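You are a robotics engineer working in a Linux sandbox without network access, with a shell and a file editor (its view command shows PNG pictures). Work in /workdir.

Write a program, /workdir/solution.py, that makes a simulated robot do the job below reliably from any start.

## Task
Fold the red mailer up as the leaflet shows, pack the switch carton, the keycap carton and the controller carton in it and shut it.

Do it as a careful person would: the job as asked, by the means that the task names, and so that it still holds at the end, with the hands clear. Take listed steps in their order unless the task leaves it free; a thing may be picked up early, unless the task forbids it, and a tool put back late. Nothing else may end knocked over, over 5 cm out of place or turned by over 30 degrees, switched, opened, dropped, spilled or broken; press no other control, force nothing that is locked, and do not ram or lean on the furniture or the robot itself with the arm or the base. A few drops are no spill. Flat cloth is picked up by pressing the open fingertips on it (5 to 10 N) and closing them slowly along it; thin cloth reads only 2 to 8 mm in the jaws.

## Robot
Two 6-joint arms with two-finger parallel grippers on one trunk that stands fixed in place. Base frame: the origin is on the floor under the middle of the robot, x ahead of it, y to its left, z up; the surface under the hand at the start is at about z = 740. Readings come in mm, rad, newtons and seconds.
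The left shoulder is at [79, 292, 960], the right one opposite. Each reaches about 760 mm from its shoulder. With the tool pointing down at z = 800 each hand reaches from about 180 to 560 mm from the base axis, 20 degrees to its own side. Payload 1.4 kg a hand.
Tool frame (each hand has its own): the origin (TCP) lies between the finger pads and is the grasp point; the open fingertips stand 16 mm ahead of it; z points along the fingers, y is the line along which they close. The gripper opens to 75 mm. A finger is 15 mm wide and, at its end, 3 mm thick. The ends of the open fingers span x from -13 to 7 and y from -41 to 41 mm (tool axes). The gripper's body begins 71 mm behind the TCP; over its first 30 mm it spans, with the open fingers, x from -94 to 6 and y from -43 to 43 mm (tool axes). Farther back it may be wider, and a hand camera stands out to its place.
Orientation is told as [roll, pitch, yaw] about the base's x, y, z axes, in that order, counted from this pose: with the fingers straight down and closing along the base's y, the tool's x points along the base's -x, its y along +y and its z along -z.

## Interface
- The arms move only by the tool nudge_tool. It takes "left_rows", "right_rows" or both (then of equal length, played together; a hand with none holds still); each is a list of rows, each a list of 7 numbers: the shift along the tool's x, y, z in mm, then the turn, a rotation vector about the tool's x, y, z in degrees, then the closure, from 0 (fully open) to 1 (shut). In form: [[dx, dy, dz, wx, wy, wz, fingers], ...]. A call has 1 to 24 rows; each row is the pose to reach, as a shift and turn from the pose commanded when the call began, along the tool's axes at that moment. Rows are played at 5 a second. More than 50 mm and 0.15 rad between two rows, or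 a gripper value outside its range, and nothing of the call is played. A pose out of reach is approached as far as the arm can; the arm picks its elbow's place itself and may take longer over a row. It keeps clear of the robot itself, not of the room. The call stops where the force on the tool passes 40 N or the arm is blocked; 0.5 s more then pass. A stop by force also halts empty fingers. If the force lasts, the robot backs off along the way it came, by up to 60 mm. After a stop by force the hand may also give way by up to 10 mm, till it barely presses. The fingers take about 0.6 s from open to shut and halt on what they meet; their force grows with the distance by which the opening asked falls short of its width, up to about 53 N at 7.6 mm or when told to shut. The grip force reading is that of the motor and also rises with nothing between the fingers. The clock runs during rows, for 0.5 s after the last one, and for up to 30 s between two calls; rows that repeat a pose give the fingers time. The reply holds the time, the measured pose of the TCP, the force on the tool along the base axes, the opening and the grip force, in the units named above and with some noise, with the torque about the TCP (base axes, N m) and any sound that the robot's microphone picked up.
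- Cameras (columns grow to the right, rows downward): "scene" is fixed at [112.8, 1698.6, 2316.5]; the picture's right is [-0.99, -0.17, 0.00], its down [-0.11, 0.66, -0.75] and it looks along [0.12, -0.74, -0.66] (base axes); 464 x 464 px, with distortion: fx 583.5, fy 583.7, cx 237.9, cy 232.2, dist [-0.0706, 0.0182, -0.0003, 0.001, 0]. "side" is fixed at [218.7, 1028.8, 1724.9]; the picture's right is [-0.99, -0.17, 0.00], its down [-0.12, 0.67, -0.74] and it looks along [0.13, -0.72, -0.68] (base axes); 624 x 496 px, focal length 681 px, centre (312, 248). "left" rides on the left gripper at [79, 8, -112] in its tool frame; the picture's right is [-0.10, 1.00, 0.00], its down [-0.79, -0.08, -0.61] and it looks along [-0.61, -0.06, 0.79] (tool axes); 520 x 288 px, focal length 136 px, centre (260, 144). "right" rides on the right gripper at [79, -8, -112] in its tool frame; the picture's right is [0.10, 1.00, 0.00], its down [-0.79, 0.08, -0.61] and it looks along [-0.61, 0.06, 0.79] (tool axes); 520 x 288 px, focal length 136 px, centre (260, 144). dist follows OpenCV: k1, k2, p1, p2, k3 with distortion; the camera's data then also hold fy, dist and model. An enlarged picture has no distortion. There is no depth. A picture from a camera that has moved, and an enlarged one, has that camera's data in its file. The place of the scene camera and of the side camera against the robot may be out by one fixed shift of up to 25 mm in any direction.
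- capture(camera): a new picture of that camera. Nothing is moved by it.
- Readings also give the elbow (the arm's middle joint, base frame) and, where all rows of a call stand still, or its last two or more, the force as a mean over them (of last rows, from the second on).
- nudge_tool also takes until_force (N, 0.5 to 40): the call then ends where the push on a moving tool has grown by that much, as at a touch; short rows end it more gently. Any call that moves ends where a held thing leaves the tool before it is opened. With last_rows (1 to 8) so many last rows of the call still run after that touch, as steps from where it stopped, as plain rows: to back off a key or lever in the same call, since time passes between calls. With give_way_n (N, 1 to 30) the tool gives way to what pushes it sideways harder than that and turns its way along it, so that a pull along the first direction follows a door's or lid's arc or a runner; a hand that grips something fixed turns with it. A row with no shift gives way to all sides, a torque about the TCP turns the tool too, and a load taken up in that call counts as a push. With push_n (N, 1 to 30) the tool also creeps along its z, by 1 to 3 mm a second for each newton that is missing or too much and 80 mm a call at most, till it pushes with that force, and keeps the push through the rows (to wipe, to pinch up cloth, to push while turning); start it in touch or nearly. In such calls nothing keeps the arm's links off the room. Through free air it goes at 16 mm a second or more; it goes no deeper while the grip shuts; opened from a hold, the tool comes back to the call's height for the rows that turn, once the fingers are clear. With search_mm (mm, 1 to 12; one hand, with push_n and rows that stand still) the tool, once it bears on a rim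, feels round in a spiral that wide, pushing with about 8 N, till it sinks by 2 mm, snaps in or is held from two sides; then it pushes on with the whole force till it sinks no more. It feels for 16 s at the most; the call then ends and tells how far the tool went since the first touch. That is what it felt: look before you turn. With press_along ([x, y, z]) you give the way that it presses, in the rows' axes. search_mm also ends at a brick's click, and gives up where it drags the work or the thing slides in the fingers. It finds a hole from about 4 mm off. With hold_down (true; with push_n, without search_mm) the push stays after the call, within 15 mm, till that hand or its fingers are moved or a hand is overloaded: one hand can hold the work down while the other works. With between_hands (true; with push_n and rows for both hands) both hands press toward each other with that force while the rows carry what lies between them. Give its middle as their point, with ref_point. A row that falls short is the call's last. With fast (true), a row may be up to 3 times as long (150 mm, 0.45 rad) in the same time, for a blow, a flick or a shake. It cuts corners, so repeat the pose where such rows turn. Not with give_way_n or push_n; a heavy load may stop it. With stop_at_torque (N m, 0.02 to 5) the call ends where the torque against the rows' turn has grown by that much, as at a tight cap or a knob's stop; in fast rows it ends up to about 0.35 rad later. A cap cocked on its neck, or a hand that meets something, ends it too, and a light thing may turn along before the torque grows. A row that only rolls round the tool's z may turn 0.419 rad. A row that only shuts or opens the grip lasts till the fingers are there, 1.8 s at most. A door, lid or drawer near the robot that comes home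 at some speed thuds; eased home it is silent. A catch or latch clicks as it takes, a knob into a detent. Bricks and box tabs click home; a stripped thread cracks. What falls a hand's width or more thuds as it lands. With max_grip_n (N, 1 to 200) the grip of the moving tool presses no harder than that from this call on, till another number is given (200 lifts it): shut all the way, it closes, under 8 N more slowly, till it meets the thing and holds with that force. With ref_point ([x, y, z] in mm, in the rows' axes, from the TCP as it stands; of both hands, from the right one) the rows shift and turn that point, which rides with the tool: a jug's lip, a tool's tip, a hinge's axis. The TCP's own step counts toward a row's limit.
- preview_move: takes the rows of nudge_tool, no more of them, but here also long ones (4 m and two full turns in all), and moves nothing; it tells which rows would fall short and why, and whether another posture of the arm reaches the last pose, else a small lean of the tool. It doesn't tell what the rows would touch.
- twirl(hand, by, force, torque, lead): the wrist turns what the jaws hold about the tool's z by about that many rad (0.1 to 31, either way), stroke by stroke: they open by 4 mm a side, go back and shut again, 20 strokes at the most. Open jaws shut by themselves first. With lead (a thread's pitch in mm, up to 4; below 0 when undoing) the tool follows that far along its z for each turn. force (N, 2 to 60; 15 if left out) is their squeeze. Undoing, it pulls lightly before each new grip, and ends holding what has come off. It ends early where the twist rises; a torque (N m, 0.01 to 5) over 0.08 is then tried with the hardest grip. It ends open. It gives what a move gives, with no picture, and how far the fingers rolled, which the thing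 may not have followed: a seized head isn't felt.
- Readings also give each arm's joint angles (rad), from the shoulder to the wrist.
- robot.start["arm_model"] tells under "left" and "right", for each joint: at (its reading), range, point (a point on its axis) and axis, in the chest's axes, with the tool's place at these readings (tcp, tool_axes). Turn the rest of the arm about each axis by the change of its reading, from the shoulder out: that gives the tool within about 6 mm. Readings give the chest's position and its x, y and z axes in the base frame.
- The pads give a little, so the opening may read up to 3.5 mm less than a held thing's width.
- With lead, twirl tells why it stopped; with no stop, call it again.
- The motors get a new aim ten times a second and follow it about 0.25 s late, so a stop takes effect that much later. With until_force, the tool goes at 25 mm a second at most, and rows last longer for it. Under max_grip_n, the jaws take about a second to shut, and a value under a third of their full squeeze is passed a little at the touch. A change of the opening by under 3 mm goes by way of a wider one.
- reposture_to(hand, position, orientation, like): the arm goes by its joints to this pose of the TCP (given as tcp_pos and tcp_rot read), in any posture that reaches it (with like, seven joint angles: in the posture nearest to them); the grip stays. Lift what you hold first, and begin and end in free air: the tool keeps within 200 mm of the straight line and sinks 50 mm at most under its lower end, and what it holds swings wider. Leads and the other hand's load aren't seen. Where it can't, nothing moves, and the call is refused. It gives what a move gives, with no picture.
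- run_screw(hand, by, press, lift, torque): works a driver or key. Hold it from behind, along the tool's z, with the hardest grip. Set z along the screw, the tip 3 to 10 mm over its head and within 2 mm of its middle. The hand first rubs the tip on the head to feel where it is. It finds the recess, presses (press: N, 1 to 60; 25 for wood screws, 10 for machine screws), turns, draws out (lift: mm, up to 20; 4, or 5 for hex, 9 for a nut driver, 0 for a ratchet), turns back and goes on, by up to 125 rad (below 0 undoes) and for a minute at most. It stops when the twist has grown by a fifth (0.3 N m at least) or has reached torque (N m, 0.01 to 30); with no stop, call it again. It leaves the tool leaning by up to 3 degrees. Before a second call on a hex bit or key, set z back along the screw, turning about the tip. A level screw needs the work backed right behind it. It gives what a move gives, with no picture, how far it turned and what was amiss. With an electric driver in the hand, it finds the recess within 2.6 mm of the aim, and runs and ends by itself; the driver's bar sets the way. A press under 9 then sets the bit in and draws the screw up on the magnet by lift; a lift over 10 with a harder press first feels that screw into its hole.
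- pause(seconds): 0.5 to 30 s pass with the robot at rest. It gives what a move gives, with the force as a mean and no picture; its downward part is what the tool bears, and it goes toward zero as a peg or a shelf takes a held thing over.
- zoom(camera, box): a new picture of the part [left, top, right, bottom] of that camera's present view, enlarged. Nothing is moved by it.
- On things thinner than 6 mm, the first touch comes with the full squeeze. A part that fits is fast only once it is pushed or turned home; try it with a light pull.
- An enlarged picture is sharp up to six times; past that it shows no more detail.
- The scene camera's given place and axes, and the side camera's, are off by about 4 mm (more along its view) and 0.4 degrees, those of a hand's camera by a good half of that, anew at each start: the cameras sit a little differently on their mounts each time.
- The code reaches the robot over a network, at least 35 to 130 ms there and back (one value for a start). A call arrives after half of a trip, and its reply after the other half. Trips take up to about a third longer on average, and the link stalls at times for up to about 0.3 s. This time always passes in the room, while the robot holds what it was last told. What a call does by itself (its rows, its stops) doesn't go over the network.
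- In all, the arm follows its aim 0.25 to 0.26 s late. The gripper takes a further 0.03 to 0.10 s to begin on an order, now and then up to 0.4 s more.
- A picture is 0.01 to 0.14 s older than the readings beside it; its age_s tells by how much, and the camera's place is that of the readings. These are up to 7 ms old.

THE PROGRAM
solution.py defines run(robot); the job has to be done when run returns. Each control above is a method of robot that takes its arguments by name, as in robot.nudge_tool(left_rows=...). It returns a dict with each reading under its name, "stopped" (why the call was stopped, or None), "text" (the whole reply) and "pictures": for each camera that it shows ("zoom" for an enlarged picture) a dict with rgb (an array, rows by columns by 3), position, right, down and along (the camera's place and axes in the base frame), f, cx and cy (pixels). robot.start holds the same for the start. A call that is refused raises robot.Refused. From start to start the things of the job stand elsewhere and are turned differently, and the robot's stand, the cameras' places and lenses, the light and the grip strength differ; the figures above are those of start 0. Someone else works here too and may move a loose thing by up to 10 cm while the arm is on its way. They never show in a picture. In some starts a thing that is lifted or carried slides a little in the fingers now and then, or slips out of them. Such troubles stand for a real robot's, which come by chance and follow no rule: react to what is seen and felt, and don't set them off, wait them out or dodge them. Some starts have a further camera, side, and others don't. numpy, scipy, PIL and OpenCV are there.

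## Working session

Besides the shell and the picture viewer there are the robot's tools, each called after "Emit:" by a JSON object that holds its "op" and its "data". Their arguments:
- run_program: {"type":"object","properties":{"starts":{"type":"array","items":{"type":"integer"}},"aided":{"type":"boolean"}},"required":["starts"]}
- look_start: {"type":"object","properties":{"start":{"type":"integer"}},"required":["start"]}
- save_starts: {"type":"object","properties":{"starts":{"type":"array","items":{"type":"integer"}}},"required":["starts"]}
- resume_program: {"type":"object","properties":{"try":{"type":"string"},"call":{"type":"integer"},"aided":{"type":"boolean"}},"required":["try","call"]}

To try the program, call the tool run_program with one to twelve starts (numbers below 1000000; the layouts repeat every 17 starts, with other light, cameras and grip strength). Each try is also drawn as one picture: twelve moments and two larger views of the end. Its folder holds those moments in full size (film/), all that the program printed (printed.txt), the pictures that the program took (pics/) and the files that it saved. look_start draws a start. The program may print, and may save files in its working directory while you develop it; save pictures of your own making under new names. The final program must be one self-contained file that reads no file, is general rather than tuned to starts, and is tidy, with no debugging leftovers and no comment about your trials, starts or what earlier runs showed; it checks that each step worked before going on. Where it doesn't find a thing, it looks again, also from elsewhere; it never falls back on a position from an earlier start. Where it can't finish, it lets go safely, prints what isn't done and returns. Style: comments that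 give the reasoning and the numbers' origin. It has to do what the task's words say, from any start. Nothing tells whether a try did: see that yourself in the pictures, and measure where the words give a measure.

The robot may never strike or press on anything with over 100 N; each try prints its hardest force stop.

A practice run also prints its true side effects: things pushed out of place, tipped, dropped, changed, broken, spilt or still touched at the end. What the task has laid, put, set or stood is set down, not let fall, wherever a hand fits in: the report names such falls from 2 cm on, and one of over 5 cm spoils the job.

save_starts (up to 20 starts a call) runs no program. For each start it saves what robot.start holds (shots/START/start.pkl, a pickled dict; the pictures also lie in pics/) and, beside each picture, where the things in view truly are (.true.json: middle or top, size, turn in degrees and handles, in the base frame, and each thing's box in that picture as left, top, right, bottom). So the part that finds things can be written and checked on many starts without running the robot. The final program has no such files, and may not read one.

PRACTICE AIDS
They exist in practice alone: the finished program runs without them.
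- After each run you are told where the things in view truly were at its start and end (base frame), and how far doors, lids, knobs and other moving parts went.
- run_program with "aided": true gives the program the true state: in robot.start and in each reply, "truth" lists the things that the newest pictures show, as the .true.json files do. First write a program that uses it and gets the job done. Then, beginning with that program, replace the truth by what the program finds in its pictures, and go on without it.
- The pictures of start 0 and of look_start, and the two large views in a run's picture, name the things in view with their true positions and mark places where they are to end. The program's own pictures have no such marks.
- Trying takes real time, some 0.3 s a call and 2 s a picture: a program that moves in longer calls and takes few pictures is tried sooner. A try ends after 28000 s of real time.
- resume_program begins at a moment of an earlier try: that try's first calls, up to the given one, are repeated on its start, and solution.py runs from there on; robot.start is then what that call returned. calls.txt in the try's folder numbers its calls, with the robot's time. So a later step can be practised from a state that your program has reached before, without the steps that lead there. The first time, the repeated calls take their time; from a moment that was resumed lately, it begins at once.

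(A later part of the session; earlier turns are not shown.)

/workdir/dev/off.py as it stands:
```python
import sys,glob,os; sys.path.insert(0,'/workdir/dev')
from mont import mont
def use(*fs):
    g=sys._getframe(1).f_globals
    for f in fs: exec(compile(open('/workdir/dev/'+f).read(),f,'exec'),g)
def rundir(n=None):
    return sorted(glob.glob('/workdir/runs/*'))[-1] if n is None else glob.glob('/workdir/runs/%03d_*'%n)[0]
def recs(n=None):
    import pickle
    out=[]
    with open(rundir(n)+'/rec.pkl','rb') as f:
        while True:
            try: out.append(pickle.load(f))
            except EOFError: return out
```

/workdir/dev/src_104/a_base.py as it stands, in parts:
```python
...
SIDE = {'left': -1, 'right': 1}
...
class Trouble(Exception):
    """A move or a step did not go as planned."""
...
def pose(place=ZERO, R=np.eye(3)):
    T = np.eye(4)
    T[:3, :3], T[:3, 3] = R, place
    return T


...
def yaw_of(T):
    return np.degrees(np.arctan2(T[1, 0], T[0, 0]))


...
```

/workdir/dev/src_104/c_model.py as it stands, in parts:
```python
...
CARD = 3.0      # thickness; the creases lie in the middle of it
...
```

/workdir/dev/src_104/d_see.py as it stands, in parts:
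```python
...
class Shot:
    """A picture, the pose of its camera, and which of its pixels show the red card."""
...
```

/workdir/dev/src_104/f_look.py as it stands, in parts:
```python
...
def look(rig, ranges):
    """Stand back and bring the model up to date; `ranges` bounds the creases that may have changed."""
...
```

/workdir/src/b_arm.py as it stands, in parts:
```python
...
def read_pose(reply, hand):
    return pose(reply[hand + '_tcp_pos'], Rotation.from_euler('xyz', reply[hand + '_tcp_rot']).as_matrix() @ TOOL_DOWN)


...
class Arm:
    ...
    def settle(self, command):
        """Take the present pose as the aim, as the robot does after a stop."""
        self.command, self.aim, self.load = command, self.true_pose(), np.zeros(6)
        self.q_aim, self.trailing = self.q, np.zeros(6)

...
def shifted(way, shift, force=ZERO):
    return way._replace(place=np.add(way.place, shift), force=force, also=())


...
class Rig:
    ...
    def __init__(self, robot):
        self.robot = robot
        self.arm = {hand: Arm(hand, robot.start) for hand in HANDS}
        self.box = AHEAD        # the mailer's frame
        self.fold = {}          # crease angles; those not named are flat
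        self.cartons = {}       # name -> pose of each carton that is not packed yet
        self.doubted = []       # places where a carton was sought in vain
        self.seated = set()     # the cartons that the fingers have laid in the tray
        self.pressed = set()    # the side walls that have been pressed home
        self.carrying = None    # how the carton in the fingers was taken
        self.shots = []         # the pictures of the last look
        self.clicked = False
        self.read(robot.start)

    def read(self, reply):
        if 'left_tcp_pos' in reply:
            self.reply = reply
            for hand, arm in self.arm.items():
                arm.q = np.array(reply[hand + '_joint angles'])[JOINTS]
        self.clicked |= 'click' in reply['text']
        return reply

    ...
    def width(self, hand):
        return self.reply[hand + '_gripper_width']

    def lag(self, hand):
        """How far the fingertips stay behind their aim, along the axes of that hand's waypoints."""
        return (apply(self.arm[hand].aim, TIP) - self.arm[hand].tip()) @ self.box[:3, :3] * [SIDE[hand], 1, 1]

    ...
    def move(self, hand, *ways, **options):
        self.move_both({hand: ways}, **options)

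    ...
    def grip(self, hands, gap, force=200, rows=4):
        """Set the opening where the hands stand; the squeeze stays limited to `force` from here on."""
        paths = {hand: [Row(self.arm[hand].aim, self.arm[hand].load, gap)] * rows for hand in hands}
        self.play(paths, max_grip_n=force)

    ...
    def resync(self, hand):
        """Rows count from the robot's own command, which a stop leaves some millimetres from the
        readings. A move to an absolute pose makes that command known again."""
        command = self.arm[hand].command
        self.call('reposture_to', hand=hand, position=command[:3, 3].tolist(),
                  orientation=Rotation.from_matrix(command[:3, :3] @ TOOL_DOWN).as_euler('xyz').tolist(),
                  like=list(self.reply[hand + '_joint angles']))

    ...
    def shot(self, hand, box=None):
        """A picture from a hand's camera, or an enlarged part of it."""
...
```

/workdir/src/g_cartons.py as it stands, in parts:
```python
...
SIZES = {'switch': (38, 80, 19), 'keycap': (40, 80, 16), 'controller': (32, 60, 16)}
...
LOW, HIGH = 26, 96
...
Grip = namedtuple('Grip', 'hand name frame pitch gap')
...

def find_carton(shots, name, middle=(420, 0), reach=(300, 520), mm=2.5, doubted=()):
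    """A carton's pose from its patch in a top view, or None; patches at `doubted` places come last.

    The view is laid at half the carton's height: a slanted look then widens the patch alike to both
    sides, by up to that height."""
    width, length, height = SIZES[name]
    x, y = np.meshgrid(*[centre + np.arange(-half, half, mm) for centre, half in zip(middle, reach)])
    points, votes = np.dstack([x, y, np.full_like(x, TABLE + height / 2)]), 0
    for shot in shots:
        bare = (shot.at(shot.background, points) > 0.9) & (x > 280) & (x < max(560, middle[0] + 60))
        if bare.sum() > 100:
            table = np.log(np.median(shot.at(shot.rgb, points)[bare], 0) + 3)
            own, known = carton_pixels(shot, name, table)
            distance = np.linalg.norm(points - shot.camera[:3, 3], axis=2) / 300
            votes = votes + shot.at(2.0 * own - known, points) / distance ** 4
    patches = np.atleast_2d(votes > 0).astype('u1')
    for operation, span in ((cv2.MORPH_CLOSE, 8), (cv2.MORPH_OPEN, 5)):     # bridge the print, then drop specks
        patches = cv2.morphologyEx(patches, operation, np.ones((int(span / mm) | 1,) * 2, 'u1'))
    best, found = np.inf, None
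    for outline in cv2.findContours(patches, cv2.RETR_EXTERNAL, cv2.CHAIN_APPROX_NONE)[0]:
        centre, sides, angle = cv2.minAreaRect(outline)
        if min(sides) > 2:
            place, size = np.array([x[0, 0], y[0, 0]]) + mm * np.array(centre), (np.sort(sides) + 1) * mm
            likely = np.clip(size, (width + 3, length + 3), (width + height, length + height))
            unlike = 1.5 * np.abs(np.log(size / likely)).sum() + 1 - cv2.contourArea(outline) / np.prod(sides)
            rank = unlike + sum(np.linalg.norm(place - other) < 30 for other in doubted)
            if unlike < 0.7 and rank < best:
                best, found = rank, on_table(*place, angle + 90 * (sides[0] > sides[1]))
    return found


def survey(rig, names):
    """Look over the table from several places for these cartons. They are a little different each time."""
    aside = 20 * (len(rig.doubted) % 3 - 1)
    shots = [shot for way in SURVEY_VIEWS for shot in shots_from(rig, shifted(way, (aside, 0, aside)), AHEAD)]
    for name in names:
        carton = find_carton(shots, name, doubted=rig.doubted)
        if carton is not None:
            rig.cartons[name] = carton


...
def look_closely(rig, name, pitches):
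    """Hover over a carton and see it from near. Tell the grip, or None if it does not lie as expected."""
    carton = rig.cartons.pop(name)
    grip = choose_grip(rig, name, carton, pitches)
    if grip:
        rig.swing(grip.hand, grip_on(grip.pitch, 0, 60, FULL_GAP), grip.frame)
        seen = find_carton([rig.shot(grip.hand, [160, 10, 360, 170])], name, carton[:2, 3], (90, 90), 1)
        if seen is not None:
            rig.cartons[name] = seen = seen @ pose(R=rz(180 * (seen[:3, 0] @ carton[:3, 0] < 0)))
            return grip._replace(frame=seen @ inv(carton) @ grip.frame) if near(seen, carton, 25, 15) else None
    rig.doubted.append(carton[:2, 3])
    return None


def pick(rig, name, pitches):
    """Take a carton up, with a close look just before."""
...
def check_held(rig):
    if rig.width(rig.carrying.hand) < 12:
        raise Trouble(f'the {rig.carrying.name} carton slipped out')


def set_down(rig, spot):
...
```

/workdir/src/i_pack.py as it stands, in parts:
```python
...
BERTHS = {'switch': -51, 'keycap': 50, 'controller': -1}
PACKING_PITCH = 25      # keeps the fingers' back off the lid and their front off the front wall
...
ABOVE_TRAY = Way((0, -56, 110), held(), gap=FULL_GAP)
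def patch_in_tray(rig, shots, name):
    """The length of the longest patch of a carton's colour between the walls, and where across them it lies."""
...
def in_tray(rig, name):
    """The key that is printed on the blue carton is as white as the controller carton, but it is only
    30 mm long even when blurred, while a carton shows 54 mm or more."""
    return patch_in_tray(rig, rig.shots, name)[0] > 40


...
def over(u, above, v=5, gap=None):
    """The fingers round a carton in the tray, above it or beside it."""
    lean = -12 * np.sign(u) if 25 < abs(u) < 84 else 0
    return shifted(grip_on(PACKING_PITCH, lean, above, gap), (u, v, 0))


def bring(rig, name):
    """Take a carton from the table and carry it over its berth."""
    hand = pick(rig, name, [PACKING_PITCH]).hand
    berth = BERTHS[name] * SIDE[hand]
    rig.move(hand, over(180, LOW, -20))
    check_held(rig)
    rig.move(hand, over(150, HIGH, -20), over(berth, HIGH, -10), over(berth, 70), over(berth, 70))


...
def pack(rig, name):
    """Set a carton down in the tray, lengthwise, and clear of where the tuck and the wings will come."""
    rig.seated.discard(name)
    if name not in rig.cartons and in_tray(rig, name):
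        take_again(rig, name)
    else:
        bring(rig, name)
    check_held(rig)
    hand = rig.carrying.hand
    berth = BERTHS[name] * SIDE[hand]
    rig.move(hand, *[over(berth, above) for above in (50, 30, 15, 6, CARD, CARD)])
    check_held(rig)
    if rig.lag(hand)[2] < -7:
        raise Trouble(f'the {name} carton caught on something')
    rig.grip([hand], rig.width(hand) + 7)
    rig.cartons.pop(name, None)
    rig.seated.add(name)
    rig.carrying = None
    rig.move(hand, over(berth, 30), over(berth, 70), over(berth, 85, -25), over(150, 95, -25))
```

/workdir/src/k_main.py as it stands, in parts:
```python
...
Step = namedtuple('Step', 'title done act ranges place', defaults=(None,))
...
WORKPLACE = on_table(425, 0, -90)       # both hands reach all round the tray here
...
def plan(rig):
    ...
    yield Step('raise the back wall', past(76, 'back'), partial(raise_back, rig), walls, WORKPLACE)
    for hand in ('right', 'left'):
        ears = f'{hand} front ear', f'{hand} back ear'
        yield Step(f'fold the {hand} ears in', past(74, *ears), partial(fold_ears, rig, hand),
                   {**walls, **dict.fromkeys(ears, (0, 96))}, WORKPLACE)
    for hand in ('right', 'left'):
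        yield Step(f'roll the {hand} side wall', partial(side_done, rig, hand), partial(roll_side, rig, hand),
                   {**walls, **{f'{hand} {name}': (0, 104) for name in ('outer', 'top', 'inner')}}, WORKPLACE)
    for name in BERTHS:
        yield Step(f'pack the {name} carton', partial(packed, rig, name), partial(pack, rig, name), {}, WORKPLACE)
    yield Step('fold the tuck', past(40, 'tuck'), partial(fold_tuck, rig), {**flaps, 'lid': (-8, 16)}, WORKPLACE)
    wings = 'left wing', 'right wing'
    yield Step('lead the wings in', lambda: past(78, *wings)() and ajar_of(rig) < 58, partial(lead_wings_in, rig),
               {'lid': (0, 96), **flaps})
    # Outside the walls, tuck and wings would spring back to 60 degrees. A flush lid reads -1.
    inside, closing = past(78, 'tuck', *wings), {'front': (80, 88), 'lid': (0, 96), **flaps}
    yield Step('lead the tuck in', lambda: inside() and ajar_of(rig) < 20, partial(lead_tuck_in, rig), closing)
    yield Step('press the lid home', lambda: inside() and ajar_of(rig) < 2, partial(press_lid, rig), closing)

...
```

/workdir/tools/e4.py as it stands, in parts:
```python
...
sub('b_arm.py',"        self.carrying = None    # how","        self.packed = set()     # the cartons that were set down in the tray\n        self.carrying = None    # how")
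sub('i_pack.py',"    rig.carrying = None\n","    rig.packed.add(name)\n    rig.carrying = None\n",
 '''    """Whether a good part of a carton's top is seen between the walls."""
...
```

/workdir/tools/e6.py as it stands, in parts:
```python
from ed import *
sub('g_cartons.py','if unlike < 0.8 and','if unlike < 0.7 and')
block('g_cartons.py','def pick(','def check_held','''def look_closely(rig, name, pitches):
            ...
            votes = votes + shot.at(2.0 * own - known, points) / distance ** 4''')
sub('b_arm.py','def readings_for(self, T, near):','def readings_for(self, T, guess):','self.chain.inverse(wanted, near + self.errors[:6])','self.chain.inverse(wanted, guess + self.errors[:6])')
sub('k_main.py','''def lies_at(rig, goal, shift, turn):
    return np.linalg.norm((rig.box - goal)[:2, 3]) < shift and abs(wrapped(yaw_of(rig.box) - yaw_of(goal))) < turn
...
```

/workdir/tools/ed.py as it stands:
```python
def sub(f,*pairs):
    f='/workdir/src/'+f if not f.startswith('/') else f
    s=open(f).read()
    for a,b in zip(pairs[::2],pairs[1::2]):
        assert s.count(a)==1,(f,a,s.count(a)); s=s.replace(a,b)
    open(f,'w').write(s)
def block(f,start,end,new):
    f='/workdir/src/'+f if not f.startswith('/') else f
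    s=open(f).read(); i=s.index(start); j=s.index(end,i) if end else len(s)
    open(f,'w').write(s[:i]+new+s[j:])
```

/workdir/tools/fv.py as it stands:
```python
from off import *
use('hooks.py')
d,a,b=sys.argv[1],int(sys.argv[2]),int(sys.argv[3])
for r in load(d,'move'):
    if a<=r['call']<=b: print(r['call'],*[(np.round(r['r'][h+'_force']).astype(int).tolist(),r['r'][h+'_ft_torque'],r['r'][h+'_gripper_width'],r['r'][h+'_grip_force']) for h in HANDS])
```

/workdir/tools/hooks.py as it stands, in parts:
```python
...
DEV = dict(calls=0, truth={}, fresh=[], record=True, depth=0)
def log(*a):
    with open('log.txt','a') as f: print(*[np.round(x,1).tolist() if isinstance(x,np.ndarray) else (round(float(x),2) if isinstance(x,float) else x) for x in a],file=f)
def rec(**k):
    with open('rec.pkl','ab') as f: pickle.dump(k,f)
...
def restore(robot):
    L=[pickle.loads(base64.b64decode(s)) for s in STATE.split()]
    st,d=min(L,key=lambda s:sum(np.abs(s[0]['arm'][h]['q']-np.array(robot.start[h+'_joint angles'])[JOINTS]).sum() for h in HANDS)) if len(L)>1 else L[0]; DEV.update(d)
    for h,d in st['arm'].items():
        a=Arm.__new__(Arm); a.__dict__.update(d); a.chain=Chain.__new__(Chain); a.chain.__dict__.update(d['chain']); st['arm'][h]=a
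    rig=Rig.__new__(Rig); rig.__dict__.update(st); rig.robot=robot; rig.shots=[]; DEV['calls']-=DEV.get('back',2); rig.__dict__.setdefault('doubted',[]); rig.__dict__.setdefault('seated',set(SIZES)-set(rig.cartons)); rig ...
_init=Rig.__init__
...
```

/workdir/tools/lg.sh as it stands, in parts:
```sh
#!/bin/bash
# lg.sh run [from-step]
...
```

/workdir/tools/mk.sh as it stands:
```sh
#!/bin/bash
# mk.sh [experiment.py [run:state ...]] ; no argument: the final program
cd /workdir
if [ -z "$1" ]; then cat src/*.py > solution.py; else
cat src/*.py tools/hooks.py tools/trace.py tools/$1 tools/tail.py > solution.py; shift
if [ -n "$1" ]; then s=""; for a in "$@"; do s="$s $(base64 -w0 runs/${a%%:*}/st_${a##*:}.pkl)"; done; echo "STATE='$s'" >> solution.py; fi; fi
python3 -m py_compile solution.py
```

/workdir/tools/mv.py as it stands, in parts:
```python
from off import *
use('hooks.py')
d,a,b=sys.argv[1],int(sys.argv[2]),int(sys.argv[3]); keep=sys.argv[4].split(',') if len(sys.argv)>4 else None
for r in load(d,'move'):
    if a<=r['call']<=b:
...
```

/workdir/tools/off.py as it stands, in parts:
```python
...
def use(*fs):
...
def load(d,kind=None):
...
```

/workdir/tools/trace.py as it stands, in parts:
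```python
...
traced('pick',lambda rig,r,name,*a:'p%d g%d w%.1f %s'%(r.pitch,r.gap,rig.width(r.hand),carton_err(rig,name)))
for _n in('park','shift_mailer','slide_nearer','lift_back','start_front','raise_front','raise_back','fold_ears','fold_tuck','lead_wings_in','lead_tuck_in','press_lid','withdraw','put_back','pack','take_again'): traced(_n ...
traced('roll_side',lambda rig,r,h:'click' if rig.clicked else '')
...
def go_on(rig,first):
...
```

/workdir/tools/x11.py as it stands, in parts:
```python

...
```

```bash
cd /workdir/tools; cat > e_tmp.py <<'EOF'
from ed import *
block('i_pack.py','def bring(',None,'''def take_out(rig, name):
    """Take out a carton that has slipped into the tray: it may lie where the tuck comes, or on another one."""
    hand, gap = 'left' if BERTHS[name] < -25 else 'right', SIZES[name][0] + 24
    rig.move(hand, shifted(ABOVE_TRAY, (150, 0, 10)), ABOVE_TRAY, ABOVE_TRAY)
    across = patch_in_tray(rig, [rig.shot(hand)], name)[1]
    floor = CARD + max([SIZES[other][2] for other in rig.seated
                        if abs(BERTHS[other] - across) < (SIZES[other][0] + gap) / 2], default=0)
    u = np.clip(across * SIDE[hand], gap / 2 - 79, 79 - gap / 2)        # the outer finger stays inside the wall
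    rig.seated.add(name)        # if the fingers cannot get at it, it stays as it lies
    rig.move(hand, over(u, 85, -25, gap), *[over(u, above, 0) for above in (70, 45, floor + 10, floor, floor)])
    rig.carrying = Grip(hand, name, rig.box @ pose([230 * SIDE[hand], -20, 0]), PACKING_PITCH, gap)
    rig.grip([hand], 0, 20)
    check_held(rig)
    rig.seated.remove(name)
    rig.move(hand, over(u, 40), over(u, 70), over(u, HIGH, -10), over(150, HIGH, -20), over(230, 60, -20))
    set_down(rig, rig.carrying.frame)


def pack(rig, name):
    """Set a carton down in the tray, lengthwise, and clear of where the tuck and the wings will come."""
    rig.seated.discard(name)
    if name not in rig.cartons and in_tray(rig, name):
        take_out(rig, name)
    hand = pick(rig, name, [PACKING_PITCH]).hand
    berth = BERTHS[name] * SIDE[hand]
    rig.move(hand, over(180, LOW, -20))
    check_held(rig)
    rig.move(hand, over(150, HIGH, -20), over(berth, HIGH, -10), over(berth, 70), over(berth, 70))
    check_held(rig)
    rig.move(hand, *[over(berth, above) for above in (50, 30, 15, 6, CARD, CARD)])
    check_held(rig)
    if rig.lag(hand)[2] < -7:
        raise Trouble(f'the {name} carton caught on something')
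    rig.grip([hand], rig.width(hand) + 7)
    del rig.cartons[name]
    rig.seated.add(name)
    rig.carrying = None
    rig.move(hand, over(berth, 30), over(berth, 70), over(berth, 85, -25), over(150, 95, -25))


''')
sub('b_arm.py',"        self.seated = set() ","        self.fallen = set()     # the cartons that have slipped out of the fingers\n        self.seated = set() ")
sub('g_cartons.py',"def find_carton(shots, name, middle=(420, 0), reach=(300, 520), mm=2.5, doubted=()):","def match_carton(shots, name, size, doubted, middle=(420, 0), reach=(300, 520), mm=2.5):",
"""    width, length, height = SIZES[name]
    x, y""","""    width, length, height = size
    x, y""",
"place, size = np.array([x[0, 0], y[0, 0]]) + mm * np.array(centre), (np.sort(sides) + 1) * mm","place, spans = np.array([x[0, 0], y[0, 0]]) + mm * np.array(centre), (np.sort(sides) + 1) * mm",
"np.clip(size, (width + 3","np.clip(spans, (width + 3","np.log(size / likely)","np.log(spans / likely)",
"def survey(",'''def find_carton(rig, shots, name, **view):
    """A carton's pose, or None. One that has fallen may stand on its side."""
    carton = match_carton(shots, name, SIZES[name], rig.doubted, **view)
    if carton is None and name in rig.fallen:
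        carton = match_carton(shots, name, SIZES[name][::-1], rig.doubted, **view)
    return carton


def survey(''',
"find_carton(shots, name, doubted=rig.doubted)","find_carton(rig, shots, name)",
"""        seen = find_carton([rig.shot(grip.hand, [160, 10, 360, 170])], name, carton[:2, 3], (90, 90), 1)
""","""        shot = rig.shot(grip.hand, [160, 10, 360, 170])
        seen = find_carton(rig, [shot], name, middle=carton[:2, 3], reach=(90, 90), mm=1)
""",
"""        rig.cartons.pop(name, None)
""","""        rig.cartons.pop(name, None)
        rig.fallen.add(name)
""")
sub('/workdir/tools/hooks.py',"rig.__dict__.setdefault('doubted',[]);","rig.__dict__.setdefault('doubted',[]); rig.__dict__.setdefault('fallen',set());")
sub('/workdir/tools/trace.py',"'take_again'","'take_out'")
EOF
python3 e_tmp.py; cd ..; tools/mk.sh x11.py 102_start200:11
```

```text
(no output)
```

Emit:
{"op": "resume_program", "data": {"try": "102_start200", "call": 228, "aided": true}}

```text
start 200: the program ran to its end; ended at 724 s after 170 calls; force stops 0; side effects: order switches was dropped, not set down; order controller was dropped, not set down; switch carton was let fall 10 cm into its place; controller carton was let fall 9 cm into its place; picture: runs/109_start200/film.png
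truly, at the start (base frame, mm): red mailer middle [303.0, 30.0, 741.0], turned -76.0 degrees; switch carton middle [605.0, 250.0, 749.0], turned 71.0 degrees; red mailer inside top [307.0, 31.0, 743.0], turned -76.0 degrees; keycap carton middle [465.0, -274.0, 748.0], turned 127.0 degrees; controller carton middle [263.0, -231.0, 748.0], turned -102.0 degrees; red mailer right inner wall middle [349.0, -150.0, 741.0], turned to -0.0 degrees (shut 90.0, open 0.0); red mailer left outer wall middle [273.0, 149.0, 741.0], turned to -0.0 degrees (shut 90.0, open 0.0); red mailer left back ear middle [352.0, 159.0, 741.0], turned to 0.0 degrees (shut 90.0, open 0.0); red mailer right wall top middle [341.0, -120.0, 741.0], turned to -0.0 degrees (shut 90.0, open 0.0); red mailer left wall top middle [265.0, 180.0, 741.0], turned to -0.0 degrees (shut 90.0, open 0.0); red mailer back wall middle [381.0, 50.0, 741.0], turned to -0.0 degrees (shut 90.0, open 0.0); red mailer right outer wall middle [333.0, -89.0, 741.0], turned to -0.0 degrees (shut 90.0, open 0.0); red mailer left front ear middle [199.0, 120.0, 741.0], turned to -0.0 degrees (shut 90.0, open 0.0); red mailer left inner wall middle [257.0, 211.0, 741.0], turned to -0.0 degrees (shut 90.0, open 0.0); red mailer front wall middle [225.0, 11.0, 741.0], turned to 0.0 degrees (shut 90.0, open 0.0); red mailer left lid wing middle [432.0, 169.0, 741.0], turned to 0.0 degrees (shut 90.0, open 0.0)
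truly, at the end (base frame, mm): red mailer middle [443.0, 6.0, 741.0], turned -89.0 degrees; switch carton middle [443.0, 56.0, 752.0], turned 1.0 degrees; keycap carton middle [445.0, -47.0, 751.0], turned -177.0 degrees; controller carton middle [425.0, 14.0, 751.0], turned -179.0 degrees; red mailer left wall top middle [441.0, 96.0, 800.0], turned to 86.4 degrees (shut 90.0, open 0.0); red mailer right wall top middle [445.0, -85.0, 799.0], turned to 91.0 degrees (shut 90.0, open 0.0); red mailer right front ear middle [413.0, -85.0, 771.0], turned to 89.4 degrees (shut 90.0, open 0.0); red mailer left outer wall middle [440.0, 99.0, 771.0], turned to 89.5 degrees (shut 90.0, open 0.0); red mailer right outer wall middle [445.0, -88.0, 771.0], turned to 89.5 degrees (shut 90.0, open 0.0); red mailer left inner wall middle [441.0, 92.0, 772.0], turned to 92.8 degrees (shut 90.0, open 0.0); red mailer right inner wall middle [445.0, -81.0, 771.0], turned to 88.8 degrees (shut 90.0, open 0.0); red mailer lid middle [443.0, 6.0, 797.0], turned to 91.3 degrees (shut 90.0, open 0.0); red mailer front wall middle [388.0, 4.0, 770.0], turned to 83.9 degrees (shut 90.0, open 0.0); red mailer tuck flap middle [394.0, 4.0, 769.0], turned to 88.0 degrees (shut 90.0, open 0.0); leaflet middle [725.0, -61.0, 873.0], turned -98.0 degrees
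truly, parts that move: red mailer right inner wall turns from 90 (shut) to 0 (open) degrees: -0 at the start, -0 to 94.8 on the way, 88.8 at the end; red mailer left outer wall turns from 90 (shut) to 0 (open) degrees: -0 at the start, -0 to 89.5 on the way, 89.5 at the end; red mailer left back ear turns from 90 (shut) to 0 (open) degrees: 0 at the start, 0 to 89.4 on the way, 89.4 at the end; red mailer right wall top turns from 90 (shut) to 0 (open) degrees: -0 at the start, -0 to 91 on the way, 91 at the end; red mailer left wall top turns from 90 (shut) to 0 (open) degrees: -0 at the start, -0 to 86.7 on the way, 86.4 at the end; red mailer back wall turns from 90 (shut) to 0 (open) degrees: -0 at the start, -0 to 91.3 on the way, 91.3 at the end; red mailer right outer wall turns from 90 (shut) to 0 (open) degrees: -0 at the start, -0 to 89.5 on the way, 89.5 at the end; red mailer left front ear turns from 90 (shut) to 0 (open) degrees: -0 at the start, -0 to 89.4 on the way, 89.4 at the end
While trying to pack the switch carton: the held thing left the tool
While putting the switch carton back: the switch carton slipped out
While trying to pack the keycap carton: the held thing left the tool
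While putting the keycap carton back: the keycap carton slipped out
While trying to pack the controller carton: the held thing left the tool
While putting the controller carton back: the controller carton slipped out
While trying to pack the controller carton: the controller carton slipped out
While putting the controller carton back: the controller carton slipped out
```

```bash
cd /workdir; tools/lg.sh 109
```

```text
#### 109_start200

pick switch c231 p25 g62 w37.5 s 474 376 (8 -3 -1)
DROP switch 6
XX pack switch call 234 Slipped(the held thing left the tool) > c246 [0.026 @435 3 -90 rw=7/0
  in_tray False switch uvz [-48. -10.  12. yaw 0 tilt 0
take_out switch c254 
pick switch c259 p25 g62 w37.7 s 415 235 (5 -3 -0)
pack switch c264  > c267 [0.025 @435 3 -90 rw=7/0
  in_tray True switch uvz [-51.   2.  12. yaw 0 tilt 0 [st12
pick keycap c272 p25 g64 w39.1 k 480 -377 (2 -4 -1)
DROP keycap 4
XX pack keycap call 275 Slipped(the held thing left the tool) > c287 [0.026 @436 4 -90 rw=7/0
  in_tray False keycap uvz [140. -12.   8. yaw 2 tilt 180
survey  c296 k 422 -131 (-2 1 -2)
slide_nearer keycap c297 
pick keycap c302 p25 g64 w37.7 k 434 -223 (0 -3 -1)
pack keycap c307  > c310 [0.025 @436 5 -90 rw=7/0
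  in_tray True keycap uvz [53.  1. 11. yaw 2 tilt 180 [st13
pick controller c315 p25 g56 w31.0 c 375 -375 (1 -3 0)
DROP controller 7
XX pack controller call 318 Slipped(the held thing left the tool) > c330 [0.025 @436 5 -90 rw=7/0
  in_tray False controller uvz [ -8. -18.  11. yaw 0 tilt 180
XX take_out controller call 334 the controller carton slipped out)
XX pack controller call 334 the controller carton slipped out) > c346 [0.025 @436 5 -90 rw=7/0
  in_tray True controller uvz [ -8. -18.  11. yaw 0 tilt 180 [st14
fold_tuck  c352  > c355 [0.025 @440 3 -90 tuck=48/48 [st15
lead_wings_in  c367  > c370 [0.004 @441 3 -88 lid=44/41? tuck=38/40 lw=86/88 rw=91/88 [st16
lead_tuck_in  c389  > c396 [0.006 @443 2 -89 front=91/84 lid=90/91 tuck=86/88 lw=87/89 rw=92/88? [st17
EXC SystemError(until) [(run, 1924), (run, 1917), (go_on, 1903), (carry_out, 1900)
```

```bash
cd /workdir/tools; cat > e_tmp.py <<'EOF'
from ed import *
sub('i_pack.py',"""    rig.carrying = Grip(hand, name, rig.box @ pose([230 * SIDE[hand], -20, 0]), PACKING_PITCH, gap)
    rig.grip([hand], 0, 20)
    check_held(rig)
    rig.seated.remove(name)
""","""    rig.grip([hand], 0, 20)
    if not 12 < rig.width(hand) < SIZES[name][0] + 4:
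        raise Trouble(f'the fingers cannot get at the {name} carton')
    rig.seated.remove(name)
    rig.carrying = Grip(hand, name, rig.box @ pose([230 * SIDE[hand], -20, 0]), PACKING_PITCH, gap)
""")
EOF
python3 e_tmp.py; cat > x12.py <<'EOF'

def run(robot):
    rig=restore(robot); DEV['until']=18
    for h,a in rig.arm.items(): a.settle(read_pose(robot.start,h)); rig.resync(h)
    del rig.cartons['controller']; rig.fallen.add('controller'); look(rig,{})
    go_on(rig,DEV['step'])
EOF
cd ..; sed -n 338,346p runs/108_start200/calls.txt; tools/mk.sh x12.py 108_start200:13
```

```text
338 612.8 s nudge_tool
339 614.1 s nudge_tool
340 614.9 s reposture_to
341 616.5 s nudge_tool
342 617.2 s reposture_to
343 620.4 s nudge_tool
344 620.5 s capture
345 620.5 s capture
346 624.1 s nudge_tool
```

Emit:
{"op": "resume_program", "data": {"try": "108_start200", "call": 343, "aided": true}}

```text
start 200: the program ran to its end; ended at 795 s after 109 calls; force stops 0; side effects: order switches was dropped, not set down; order controller was dropped, not set down; switch carton was let fall 9 cm into its place; controller carton was let fall 9 cm into its place; picture: runs/110_start200/film.png
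truly, at the start (base frame, mm): red mailer middle [303.0, 30.0, 741.0], turned -76.0 degrees; switch carton middle [605.0, 250.0, 749.0], turned 71.0 degrees; red mailer inside top [307.0, 31.0, 743.0], turned -76.0 degrees; keycap carton middle [465.0, -274.0, 748.0], turned 127.0 degrees; controller carton middle [263.0, -231.0, 748.0], turned -102.0 degrees; red mailer right inner wall middle [349.0, -150.0, 741.0], turned to -0.0 degrees (shut 90.0, open 0.0); red mailer left outer wall middle [273.0, 149.0, 741.0], turned to -0.0 degrees (shut 90.0, open 0.0); red mailer left back ear middle [352.0, 159.0, 741.0], turned to 0.0 degrees (shut 90.0, open 0.0); red mailer right wall top middle [341.0, -120.0, 741.0], turned to -0.0 degrees (shut 90.0, open 0.0); red mailer left wall top middle [265.0, 180.0, 741.0], turned to -0.0 degrees (shut 90.0, open 0.0); red mailer back wall middle [381.0, 50.0, 741.0], turned to -0.0 degrees (shut 90.0, open 0.0); red mailer right outer wall middle [333.0, -89.0, 741.0], turned to -0.0 degrees (shut 90.0, open 0.0); red mailer left front ear middle [199.0, 120.0, 741.0], turned to -0.0 degrees (shut 90.0, open 0.0); red mailer left inner wall middle [257.0, 211.0, 741.0], turned to -0.0 degrees (shut 90.0, open 0.0); red mailer front wall middle [225.0, 11.0, 741.0], turned to 0.0 degrees (shut 90.0, open 0.0); red mailer left lid wing middle [432.0, 169.0, 741.0], turned to 0.0 degrees (shut 90.0, open 0.0)
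truly, at the end (base frame, mm): red mailer middle [434.0, 0.0, 741.0], turned -89.0 degrees; switch carton middle [430.0, 50.0, 752.0], turned -2.0 degrees; red mailer inside top [438.0, 0.0, 743.0], turned -89.0 degrees; keycap carton middle [451.0, -155.0, 748.0], turned 153.0 degrees; controller carton middle [429.0, 1.0, 751.0], turned -179.0 degrees; red mailer left wall top middle [433.0, 90.0, 800.0], turned to 86.4 degrees (shut 90.0, open 0.0); red mailer right wall top middle [434.0, -90.0, 800.0], turned to 84.1 degrees (shut 90.0, open 0.0); red mailer left outer wall middle [433.0, 94.0, 771.0], turned to 89.5 degrees (shut 90.0, open 0.0); red mailer right outer wall middle [435.0, -93.0, 771.0], turned to 89.6 degrees (shut 90.0, open 0.0); red mailer right front ear middle [402.0, -90.0, 772.0], turned to 89.4 degrees (shut 90.0, open 0.0); red mailer left front ear middle [400.0, 90.0, 772.0], turned to 89.5 degrees (shut 90.0, open 0.0); red mailer right inner wall middle [434.0, -86.0, 772.0], turned to 95.5 degrees (shut 90.0, open 0.0); red mailer left inner wall middle [433.0, 87.0, 772.0], turned to 92.8 degrees (shut 90.0, open 0.0); red mailer right lid wing middle [435.0, -82.0, 776.0], turned to 88.6 degrees (shut 90.0, open 0.0); red mailer lid middle [434.0, 0.0, 797.0], turned to 91.3 degrees (shut 90.0, open 0.0); red mailer tuck flap middle [385.0, 0.0, 769.0], turned to 88.0 degrees (shut 90.0, open 0.0)
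truly, parts that move: red mailer right inner wall turns from 90 (shut) to 0 (open) degrees: -0 at the start, -0 to 96 on the way, 95.5 at the end; red mailer left outer wall turns from 90 (shut) to 0 (open) degrees: -0 at the start, -0 to 89.5 on the way, 89.5 at the end; red mailer left back ear turns from 90 (shut) to 0 (open) degrees: 0 at the start, 0 to 89.4 on the way, 89.4 at the end; red mailer right wall top turns from 90 (shut) to 0 (open) degrees: -0 at the start, -0 to 84.8 on the way, 84.1 at the end; red mailer left wall top turns from 90 (shut) to 0 (open) degrees: -0 at the start, -0 to 86.7 on the way, 86.4 at the end; red mailer back wall turns from 90 (shut) to 0 (open) degrees: -0 at the start, -0 to 91.3 on the way, 91.3 at the end; red mailer right outer wall turns from 90 (shut) to 0 (open) degrees: -0 at the start, -0 to 89.7 on the way, 89.6 at the end; red mailer left front ear turns from 90 (shut) to 0 (open) degrees: -0 at the start, -0 to 89.5 on the way, 89.5 at the end
While trying to pack the controller carton: the controller carton caught on something
```

```bash
cd /workdir; tools/lg.sh 110
```

```text
#### 110_start200
 > c303 [0.02 @442 10 -90 rw=7/0
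  in_tray False controller uvz [240. -34.   8. yaw 1 tilt 0 > c310 [0.032 @424 -0 -90 rw=7/0
survey  c319 c 408 -224 (-0 3 -1)
pick controller c324 p25 g56 w29.7 c 412 -224 (20 -3 0)
XX pack controller call 327 the controller carton caught on something) > c344 [0.031 @425 0 -90 rw=7/0
pick controller c349 p25 g56 w30.9 c 402 -223 (3 -4 -1)
pack controller c354  > c357 [0.031 @426 1 -90 rw=7/0
  in_tray True controller uvz [-1. -3. 11. yaw 1 tilt 0 [st14
fold_tuck  c363  > c366 [0.03 @430 -1 -90 lid=4/1? tuck=48/49 [st15
lead_wings_in  c378  > c381 [0.003 @432 -3 -90 lid=44/41? tuck=38/39 lw=92/88 rw=91/88 [st16
lead_tuck_in  c400  > c407 [0.008 @433 -3 -90 front=92/83? lid=90/91 tuck=86/88? lw=93/89 rw=92/89 [st17
EXC SystemError(until) [(run, 1915), (run, 1910), (go_on, 1904), (carry_out, 1901)
```

```bash
cd /workdir; ls runs/110_start200/pics/*.png | head -24 | xargs -n1 basename | tr '\n' ' '; echo; cat runs/110_start200/log.txt | head -20 | cut -c1-220; cd tools; python3 mv.py 110_start200 320 345 "controller carton,keycap carton" 2>&1 | cut -c1-220; python3 fv.py 110_start200 320 345 | cut -c1-200
```

```text
394_left.png 395_right.png 401_left.png 402_right.png 404_left.png 405_right.png 407_left.png 408_right.png 410_left.png 411_right.png 413_zoom.png 436_left.png 437_right.png 439_zoom.png 450_left.png 451_right.png 459_left.png 460_right.png 475_left.png 476_right.png 498_left.png 499_right.png 501_left.png 502_right.png 
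look  c303 t624 [0.02] @442 10 -90 err 0 -3 0.1 | lt=72/87 li=100/93 rt=73/85 rw=7/0
  in_tray False controller uvz [240. -34.   8.] yaw 1 tilt 0
shift_mailer  c307 t632 
look  c310 t634 [0.032] @424 -0 -90 err -1 -4 -0.1 | lt=72/87 li=100/93 rt=73/84 rw=7/0
survey  c319 t641 c 408 -224 (-0 3 -1)
pick controller c324 t649 p25 g56 w29.7 c 412 -224 (20 -3 0)
XX pack controller call 327 Trouble('the controller carton caught on something')
put_back  c333 t664 
withdraw  c341 t674 
look  c344 t676 [0.031] @425 0 -90 err -0 -4 -0.0 | lt=72/87 li=100/93 rt=73/84 rw=7/0
pick controller c349 t685 p25 g56 w30.9 c 402 -223 (3 -4 -1)
pack controller c354 t695 
look  c357 t696 [0.031] @426 1 -90 err 1 -3 -0.1 | lt=72/87 li=100/93 rt=73/84 rw=7/0
  in_tray True controller uvz [-1. -3. 11.] yaw 1 tilt 0
   = st 14 call 355
fold_tuck  c363 t715 
look  c366 t720 [0.03] @430 -1 -90 err 0 -4 -0.8 | lid=4/1? tuck=48/49 lt=72/87 li=100/93 rt=73/84
   = st 15 call 364
lead_wings_in  c378 t753 
look  c381 t756 [0.003] @432 -3 -90 err -1 -3 -0.5 | lid=44/41? tuck=38/39 lt=72/86 lw=92/88 rt=73/84 rw=91/88
320 644 (-218, -25, 150) (222, -27, 63) w0/75 F0/1  | 425 4 741 y-90 t0
322 646 (-219, -25, 149) (223, -16, 17) w0/56 F-0/11  | 425 4 741 y-90 t0
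323 648 (-218, -25, 149) (219, -8, 17) w0/30 F1/6  | 425 4 741 y-90 t0
324 649 (-219, -25, 149) (225, -26, 28) w0/30 F-0/-2  | 425 4 741 y-90 t0
325 650 (-219, -25, 150) (179, -31, 31) w0/30 F0/0  | 425 4 741 y-90 t0
326 653 (-218, -25, 150) (0, -5, 74) w0/30 F-0/-0  | 425 4 741 y-90 t0
327 655 (-218, -25, 150) (1, -7, 19) w0/30 F0/9  | 425 4 741 y-90 t0
328 656 (-218, -25, 150) (1, -7, 19) w0/30 F-0/8  | 425 4 741 y-90 t0
329 658 (-218, -25, 150) (224, -21, 98) w0/30 F1/0  | 425 4 741 y-90 t0
331 661 (-218, -25, 150) (224, -21, 15) w0/30 F-1/10  | 425 4 741 y-90 t0
332 663 (-218, -25, 150) (224, -21, 16) w0/46 F0/-0  | 425 4 741 y-90 t0
333 664 (-218, -25, 150) (223, -23, 65) w0/46 F-0/-1  | 425 4 741 y-90 t0
334 666 (-218, -25, 150) (223, -23, 65) w0/75 F1/-1  | 425 4 741 y-90 t0
335 667 (-218, -25, 150) (224, -57, 139) w0/75 F-1/-0  | 425 4 741 y-90 t0
336 668 (-217, -25, 150) (223, -57, 139) w0/75 F0/-1  | 425 4 741 y-90 t0
337 670 (-231, -45, 226) (223, -57, 139) w0/75 F0/-1  | 425 4 741 y-90 t0
338 671 (-240, -21, 150) (223, -57, 139) w0/75 F0/0  | 425 4 741 y-90 t0
340 673 (-240, -21, 149) (241, -21, 150) w0/75 F0/1  | 425 4 741 y-90 t0
342 676 (-240, -21, 149) (240, -20, 150) w0/0 F-1/-1  | 425 4 741 y-90 t0
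345 680 (-240, -21, 149) (224, -24, 63) w0/75 F0/1  | 425 4 741 y-90 t0
320 ([1, 0, 0], [0.02, 0.03, -0.05], 0.2, 40.1) ([0, 0, 1], [0.03, 0.0, 0.01], 74.9, 0.1)
322 ([0, 0, 0], [-0.01, 0.0, 0.02], 0.2, 39.9) ([-4, -1, 11], [0.25, 0.12, 0.1], 55.5, 0.1)
323 ([2, 0, 1], [-0.01, 0.01, 0.0], 0.2, 40.5) ([-1, -1, 6], [0.11, 0.06, 0.01], 29.7, 19.4)
324 ([0, 0, 0], [0.01, -0.01, -0.02], 0.2, 39.6) ([0, 0, -2], [0.06, -0.02, 0.04], 29.7, 19.6)
325 ([2, 0, 0], [0.01, 0.02, -0.01], 0.2, 39.6) ([-2, -2, 0], [0.06, -0.05, 0.04], 29.7, 18.6)
326 ([1, 0, 0], [0.01, -0.04, 0.0], 0.2, 40.0) ([2, 3, 0], [-0.03, 0.07, -0.02], 29.7, 19.0)
327 ([0, 0, 0], [-0.01, 0.01, 0.0], 0.2, 40.5) ([-2, -2, 9], [0.01, 0.04, -0.03], 30.2, 19.3)
328 ([1, 0, 0], [0.0, -0.02, -0.02], 0.2, 40.0) ([-1, -1, 8], [-0.05, 0.07, -0.03], 30.2, 19.8)
329 ([1, 0, 1], [0.02, -0.01, 0.02], 0.2, 40.6) ([1, 1, 0], [0.01, 0.07, -0.03], 30.2, 19.2)
331 ([1, 1, -1], [0.0, -0.01, 0.0], 0.2, 39.7) ([-5, 0, 10], [-0.08, 0.06, 0.01], 30.2, 19.3)
332 ([0, -1, 0], [-0.02, 0.0, -0.06], 0.2, 39.9) ([0, 0, 0], [0.01, 0.0, 0.02], 46.3, 0.0)
333 ([0, 1, 0], [0.02, 0.02, -0.01], 0.2, 40.3) ([0, 0, -1], [0.02, -0.06, 0.0], 46.3, 0.2)
334 ([0, 0, 1], [0.03, 0.03, 0.01], 0.2, 40.4) ([0, 0, -1], [-0.01, 0.01, 0.02], 75.0, 0.0)
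335 ([0, 0, -1], [0.0, -0.01, -0.02], 0.2, 39.9) ([1, 2, 0], [0.03, -0.04, -0.01], 75.0, 0.1)
336 ([0, 0, 0], [0.03, -0.03, -0.03], 0.2, 40.3) ([0, 0, -1], [-0.01, -0.01, 0.02], 75.0, 0.0)
337 ([3, 0, 0], [0.0, 0.05, 0.03], 0.2, 40.2) ([0, 0, -1], [0.03, -0.04, 0.01], 75.0, 0.0)
338 ([0, -1, 0], [0.02, 0.02, 0.02], 0.2, 40.3) ([1, 1, 0], [0.03, 0.01, -0.02], 75.0, 0.0)
340 ([0, 1, 0], [0.0, -0.01, 0.02], 0.2, 40.0) ([2, 0, 1], [-0.06, 0.06, -0.04], 75.0, 0.1)
342 ([1, 0, -1], [0.0, 0.0, 0.0], 0.2, 40.2) ([0, -1, -1], [0.01, -0.02, 0.02], 0.0, 40.5)
345 ([0, 1, 0], [0.01, 0.04, 0.0], 0.2, 40.5) ([0, 0, 1], [-0.02, 0.03, 0.01], 74.8, 0.0)
```

```bash
cd /workdir; python3 - <<'EOF'
import pickle,cv2,numpy as np
R=[]
with open('runs/110_start200/rec.pkl','rb') as f:
    while True:
        try: R.append(pickle.load(f))
        except EOFError: break
S=[r for r in R if r['kind']=='shot']
print([(r['call'],r['hand'],r['tag']) for r in S[:22]])
ims=[cv2.resize(r['pic']['rgb'],(520,288)) for r in S if r['tag'] in('look','pick')][:9]
cv2.imwrite('pics/m.png',np.vstack([np.hstack(ims[i:i+3]) for i in(0,3,6)])[...,::-1])
EOF
```

```text
[(302, 'left', 'look'), (303, 'right', 'look'), (309, 'left', 'look'), (310, 'right', 'look'), (312, 'left', 'survey'), (313, 'right', 'survey'), (315, 'left', 'survey'), (316, 'right', 'survey'), (318, 'left', 'survey'), (319, 'right', 'survey'), (321, 'right', 'pick'), (343, 'left', 'look'), (344, 'right', 'look'), (346, 'right', 'pick'), (356, 'left', 'look'), (357, 'right', 'look'), (365, 'left', 'look'), (366, 'right', 'look'), (380, 'left', 'look'), (381, 'right', 'look'), (402, 'left', 'look'), (403, 'right', 'look')]
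```

View /workdir/pics/m.png

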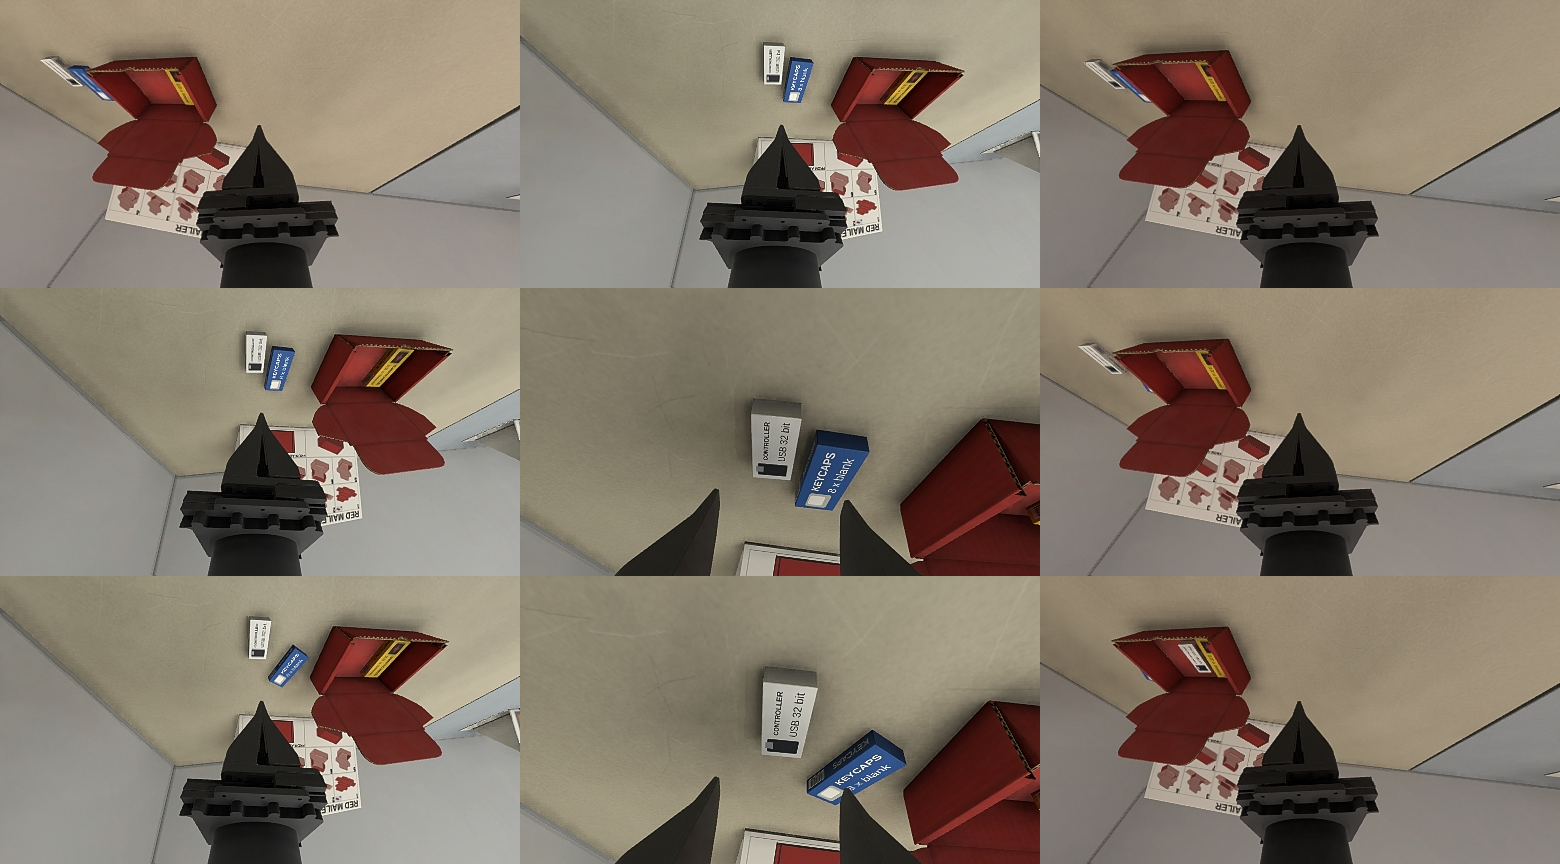

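```bash
cd /workdir/tools; cat > e_tmp.py <<'EOF'
from ed import *
sub('k_main.py',"""    for name in BERTHS:
        yield Step(f'pack the {name} carton', partial(packed, rig, name), partial(pack, rig, name), {}, WORKPLACE)
""","""    for verb, name in product(('pack', 'make sure of'), BERTHS):    # all three are seen once more before the lid
        yield Step(f'{verb} the {name} carton', partial(packed, rig, name), partial(pack, rig, name), {}, WORKPLACE)
""")
EOF
python3 e_tmp.py; sed -i 's/^UNTIL=.*/UNTIL=17/; s/^KS=.*/KS=dict(switch=5,keycap=6,controller=6)/' x11.py; cd ..; tools/mk.sh x11.py 102_start200:11
cd tools; python3 - <<'EOF'
import sys,glob,pickle,types
exec(''.join(open(f).read() for f in sorted(glob.glob('/workdir/src/*.py'))))
R=[]
with open('/workdir/runs/108_start200/rec.pkl','rb') as f:
    while True:
        try: R.append(pickle.load(f))
        except EOFError: break
S=[r for r in R if r['kind']=='shot' and r['tag']=='survey' and r['call']>343]
for i in(0,6):
    shots=[Shot(r['pic'],r['camera']) for r in S[i:i+6]]
    for fallen in(set(),{'controller'}):
        c=find_carton(types.SimpleNamespace(doubted=[],fallen=fallen),shots,'controller'); print(fallen,None if c is None else (c[:2,3].round(),round(yaw_of(c))))
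EOF
```

```text
set() None
{'controller'} (array([ 409., -225.]), 90)
set() None
{'controller'} (array([ 408., -223.]), 96)
```

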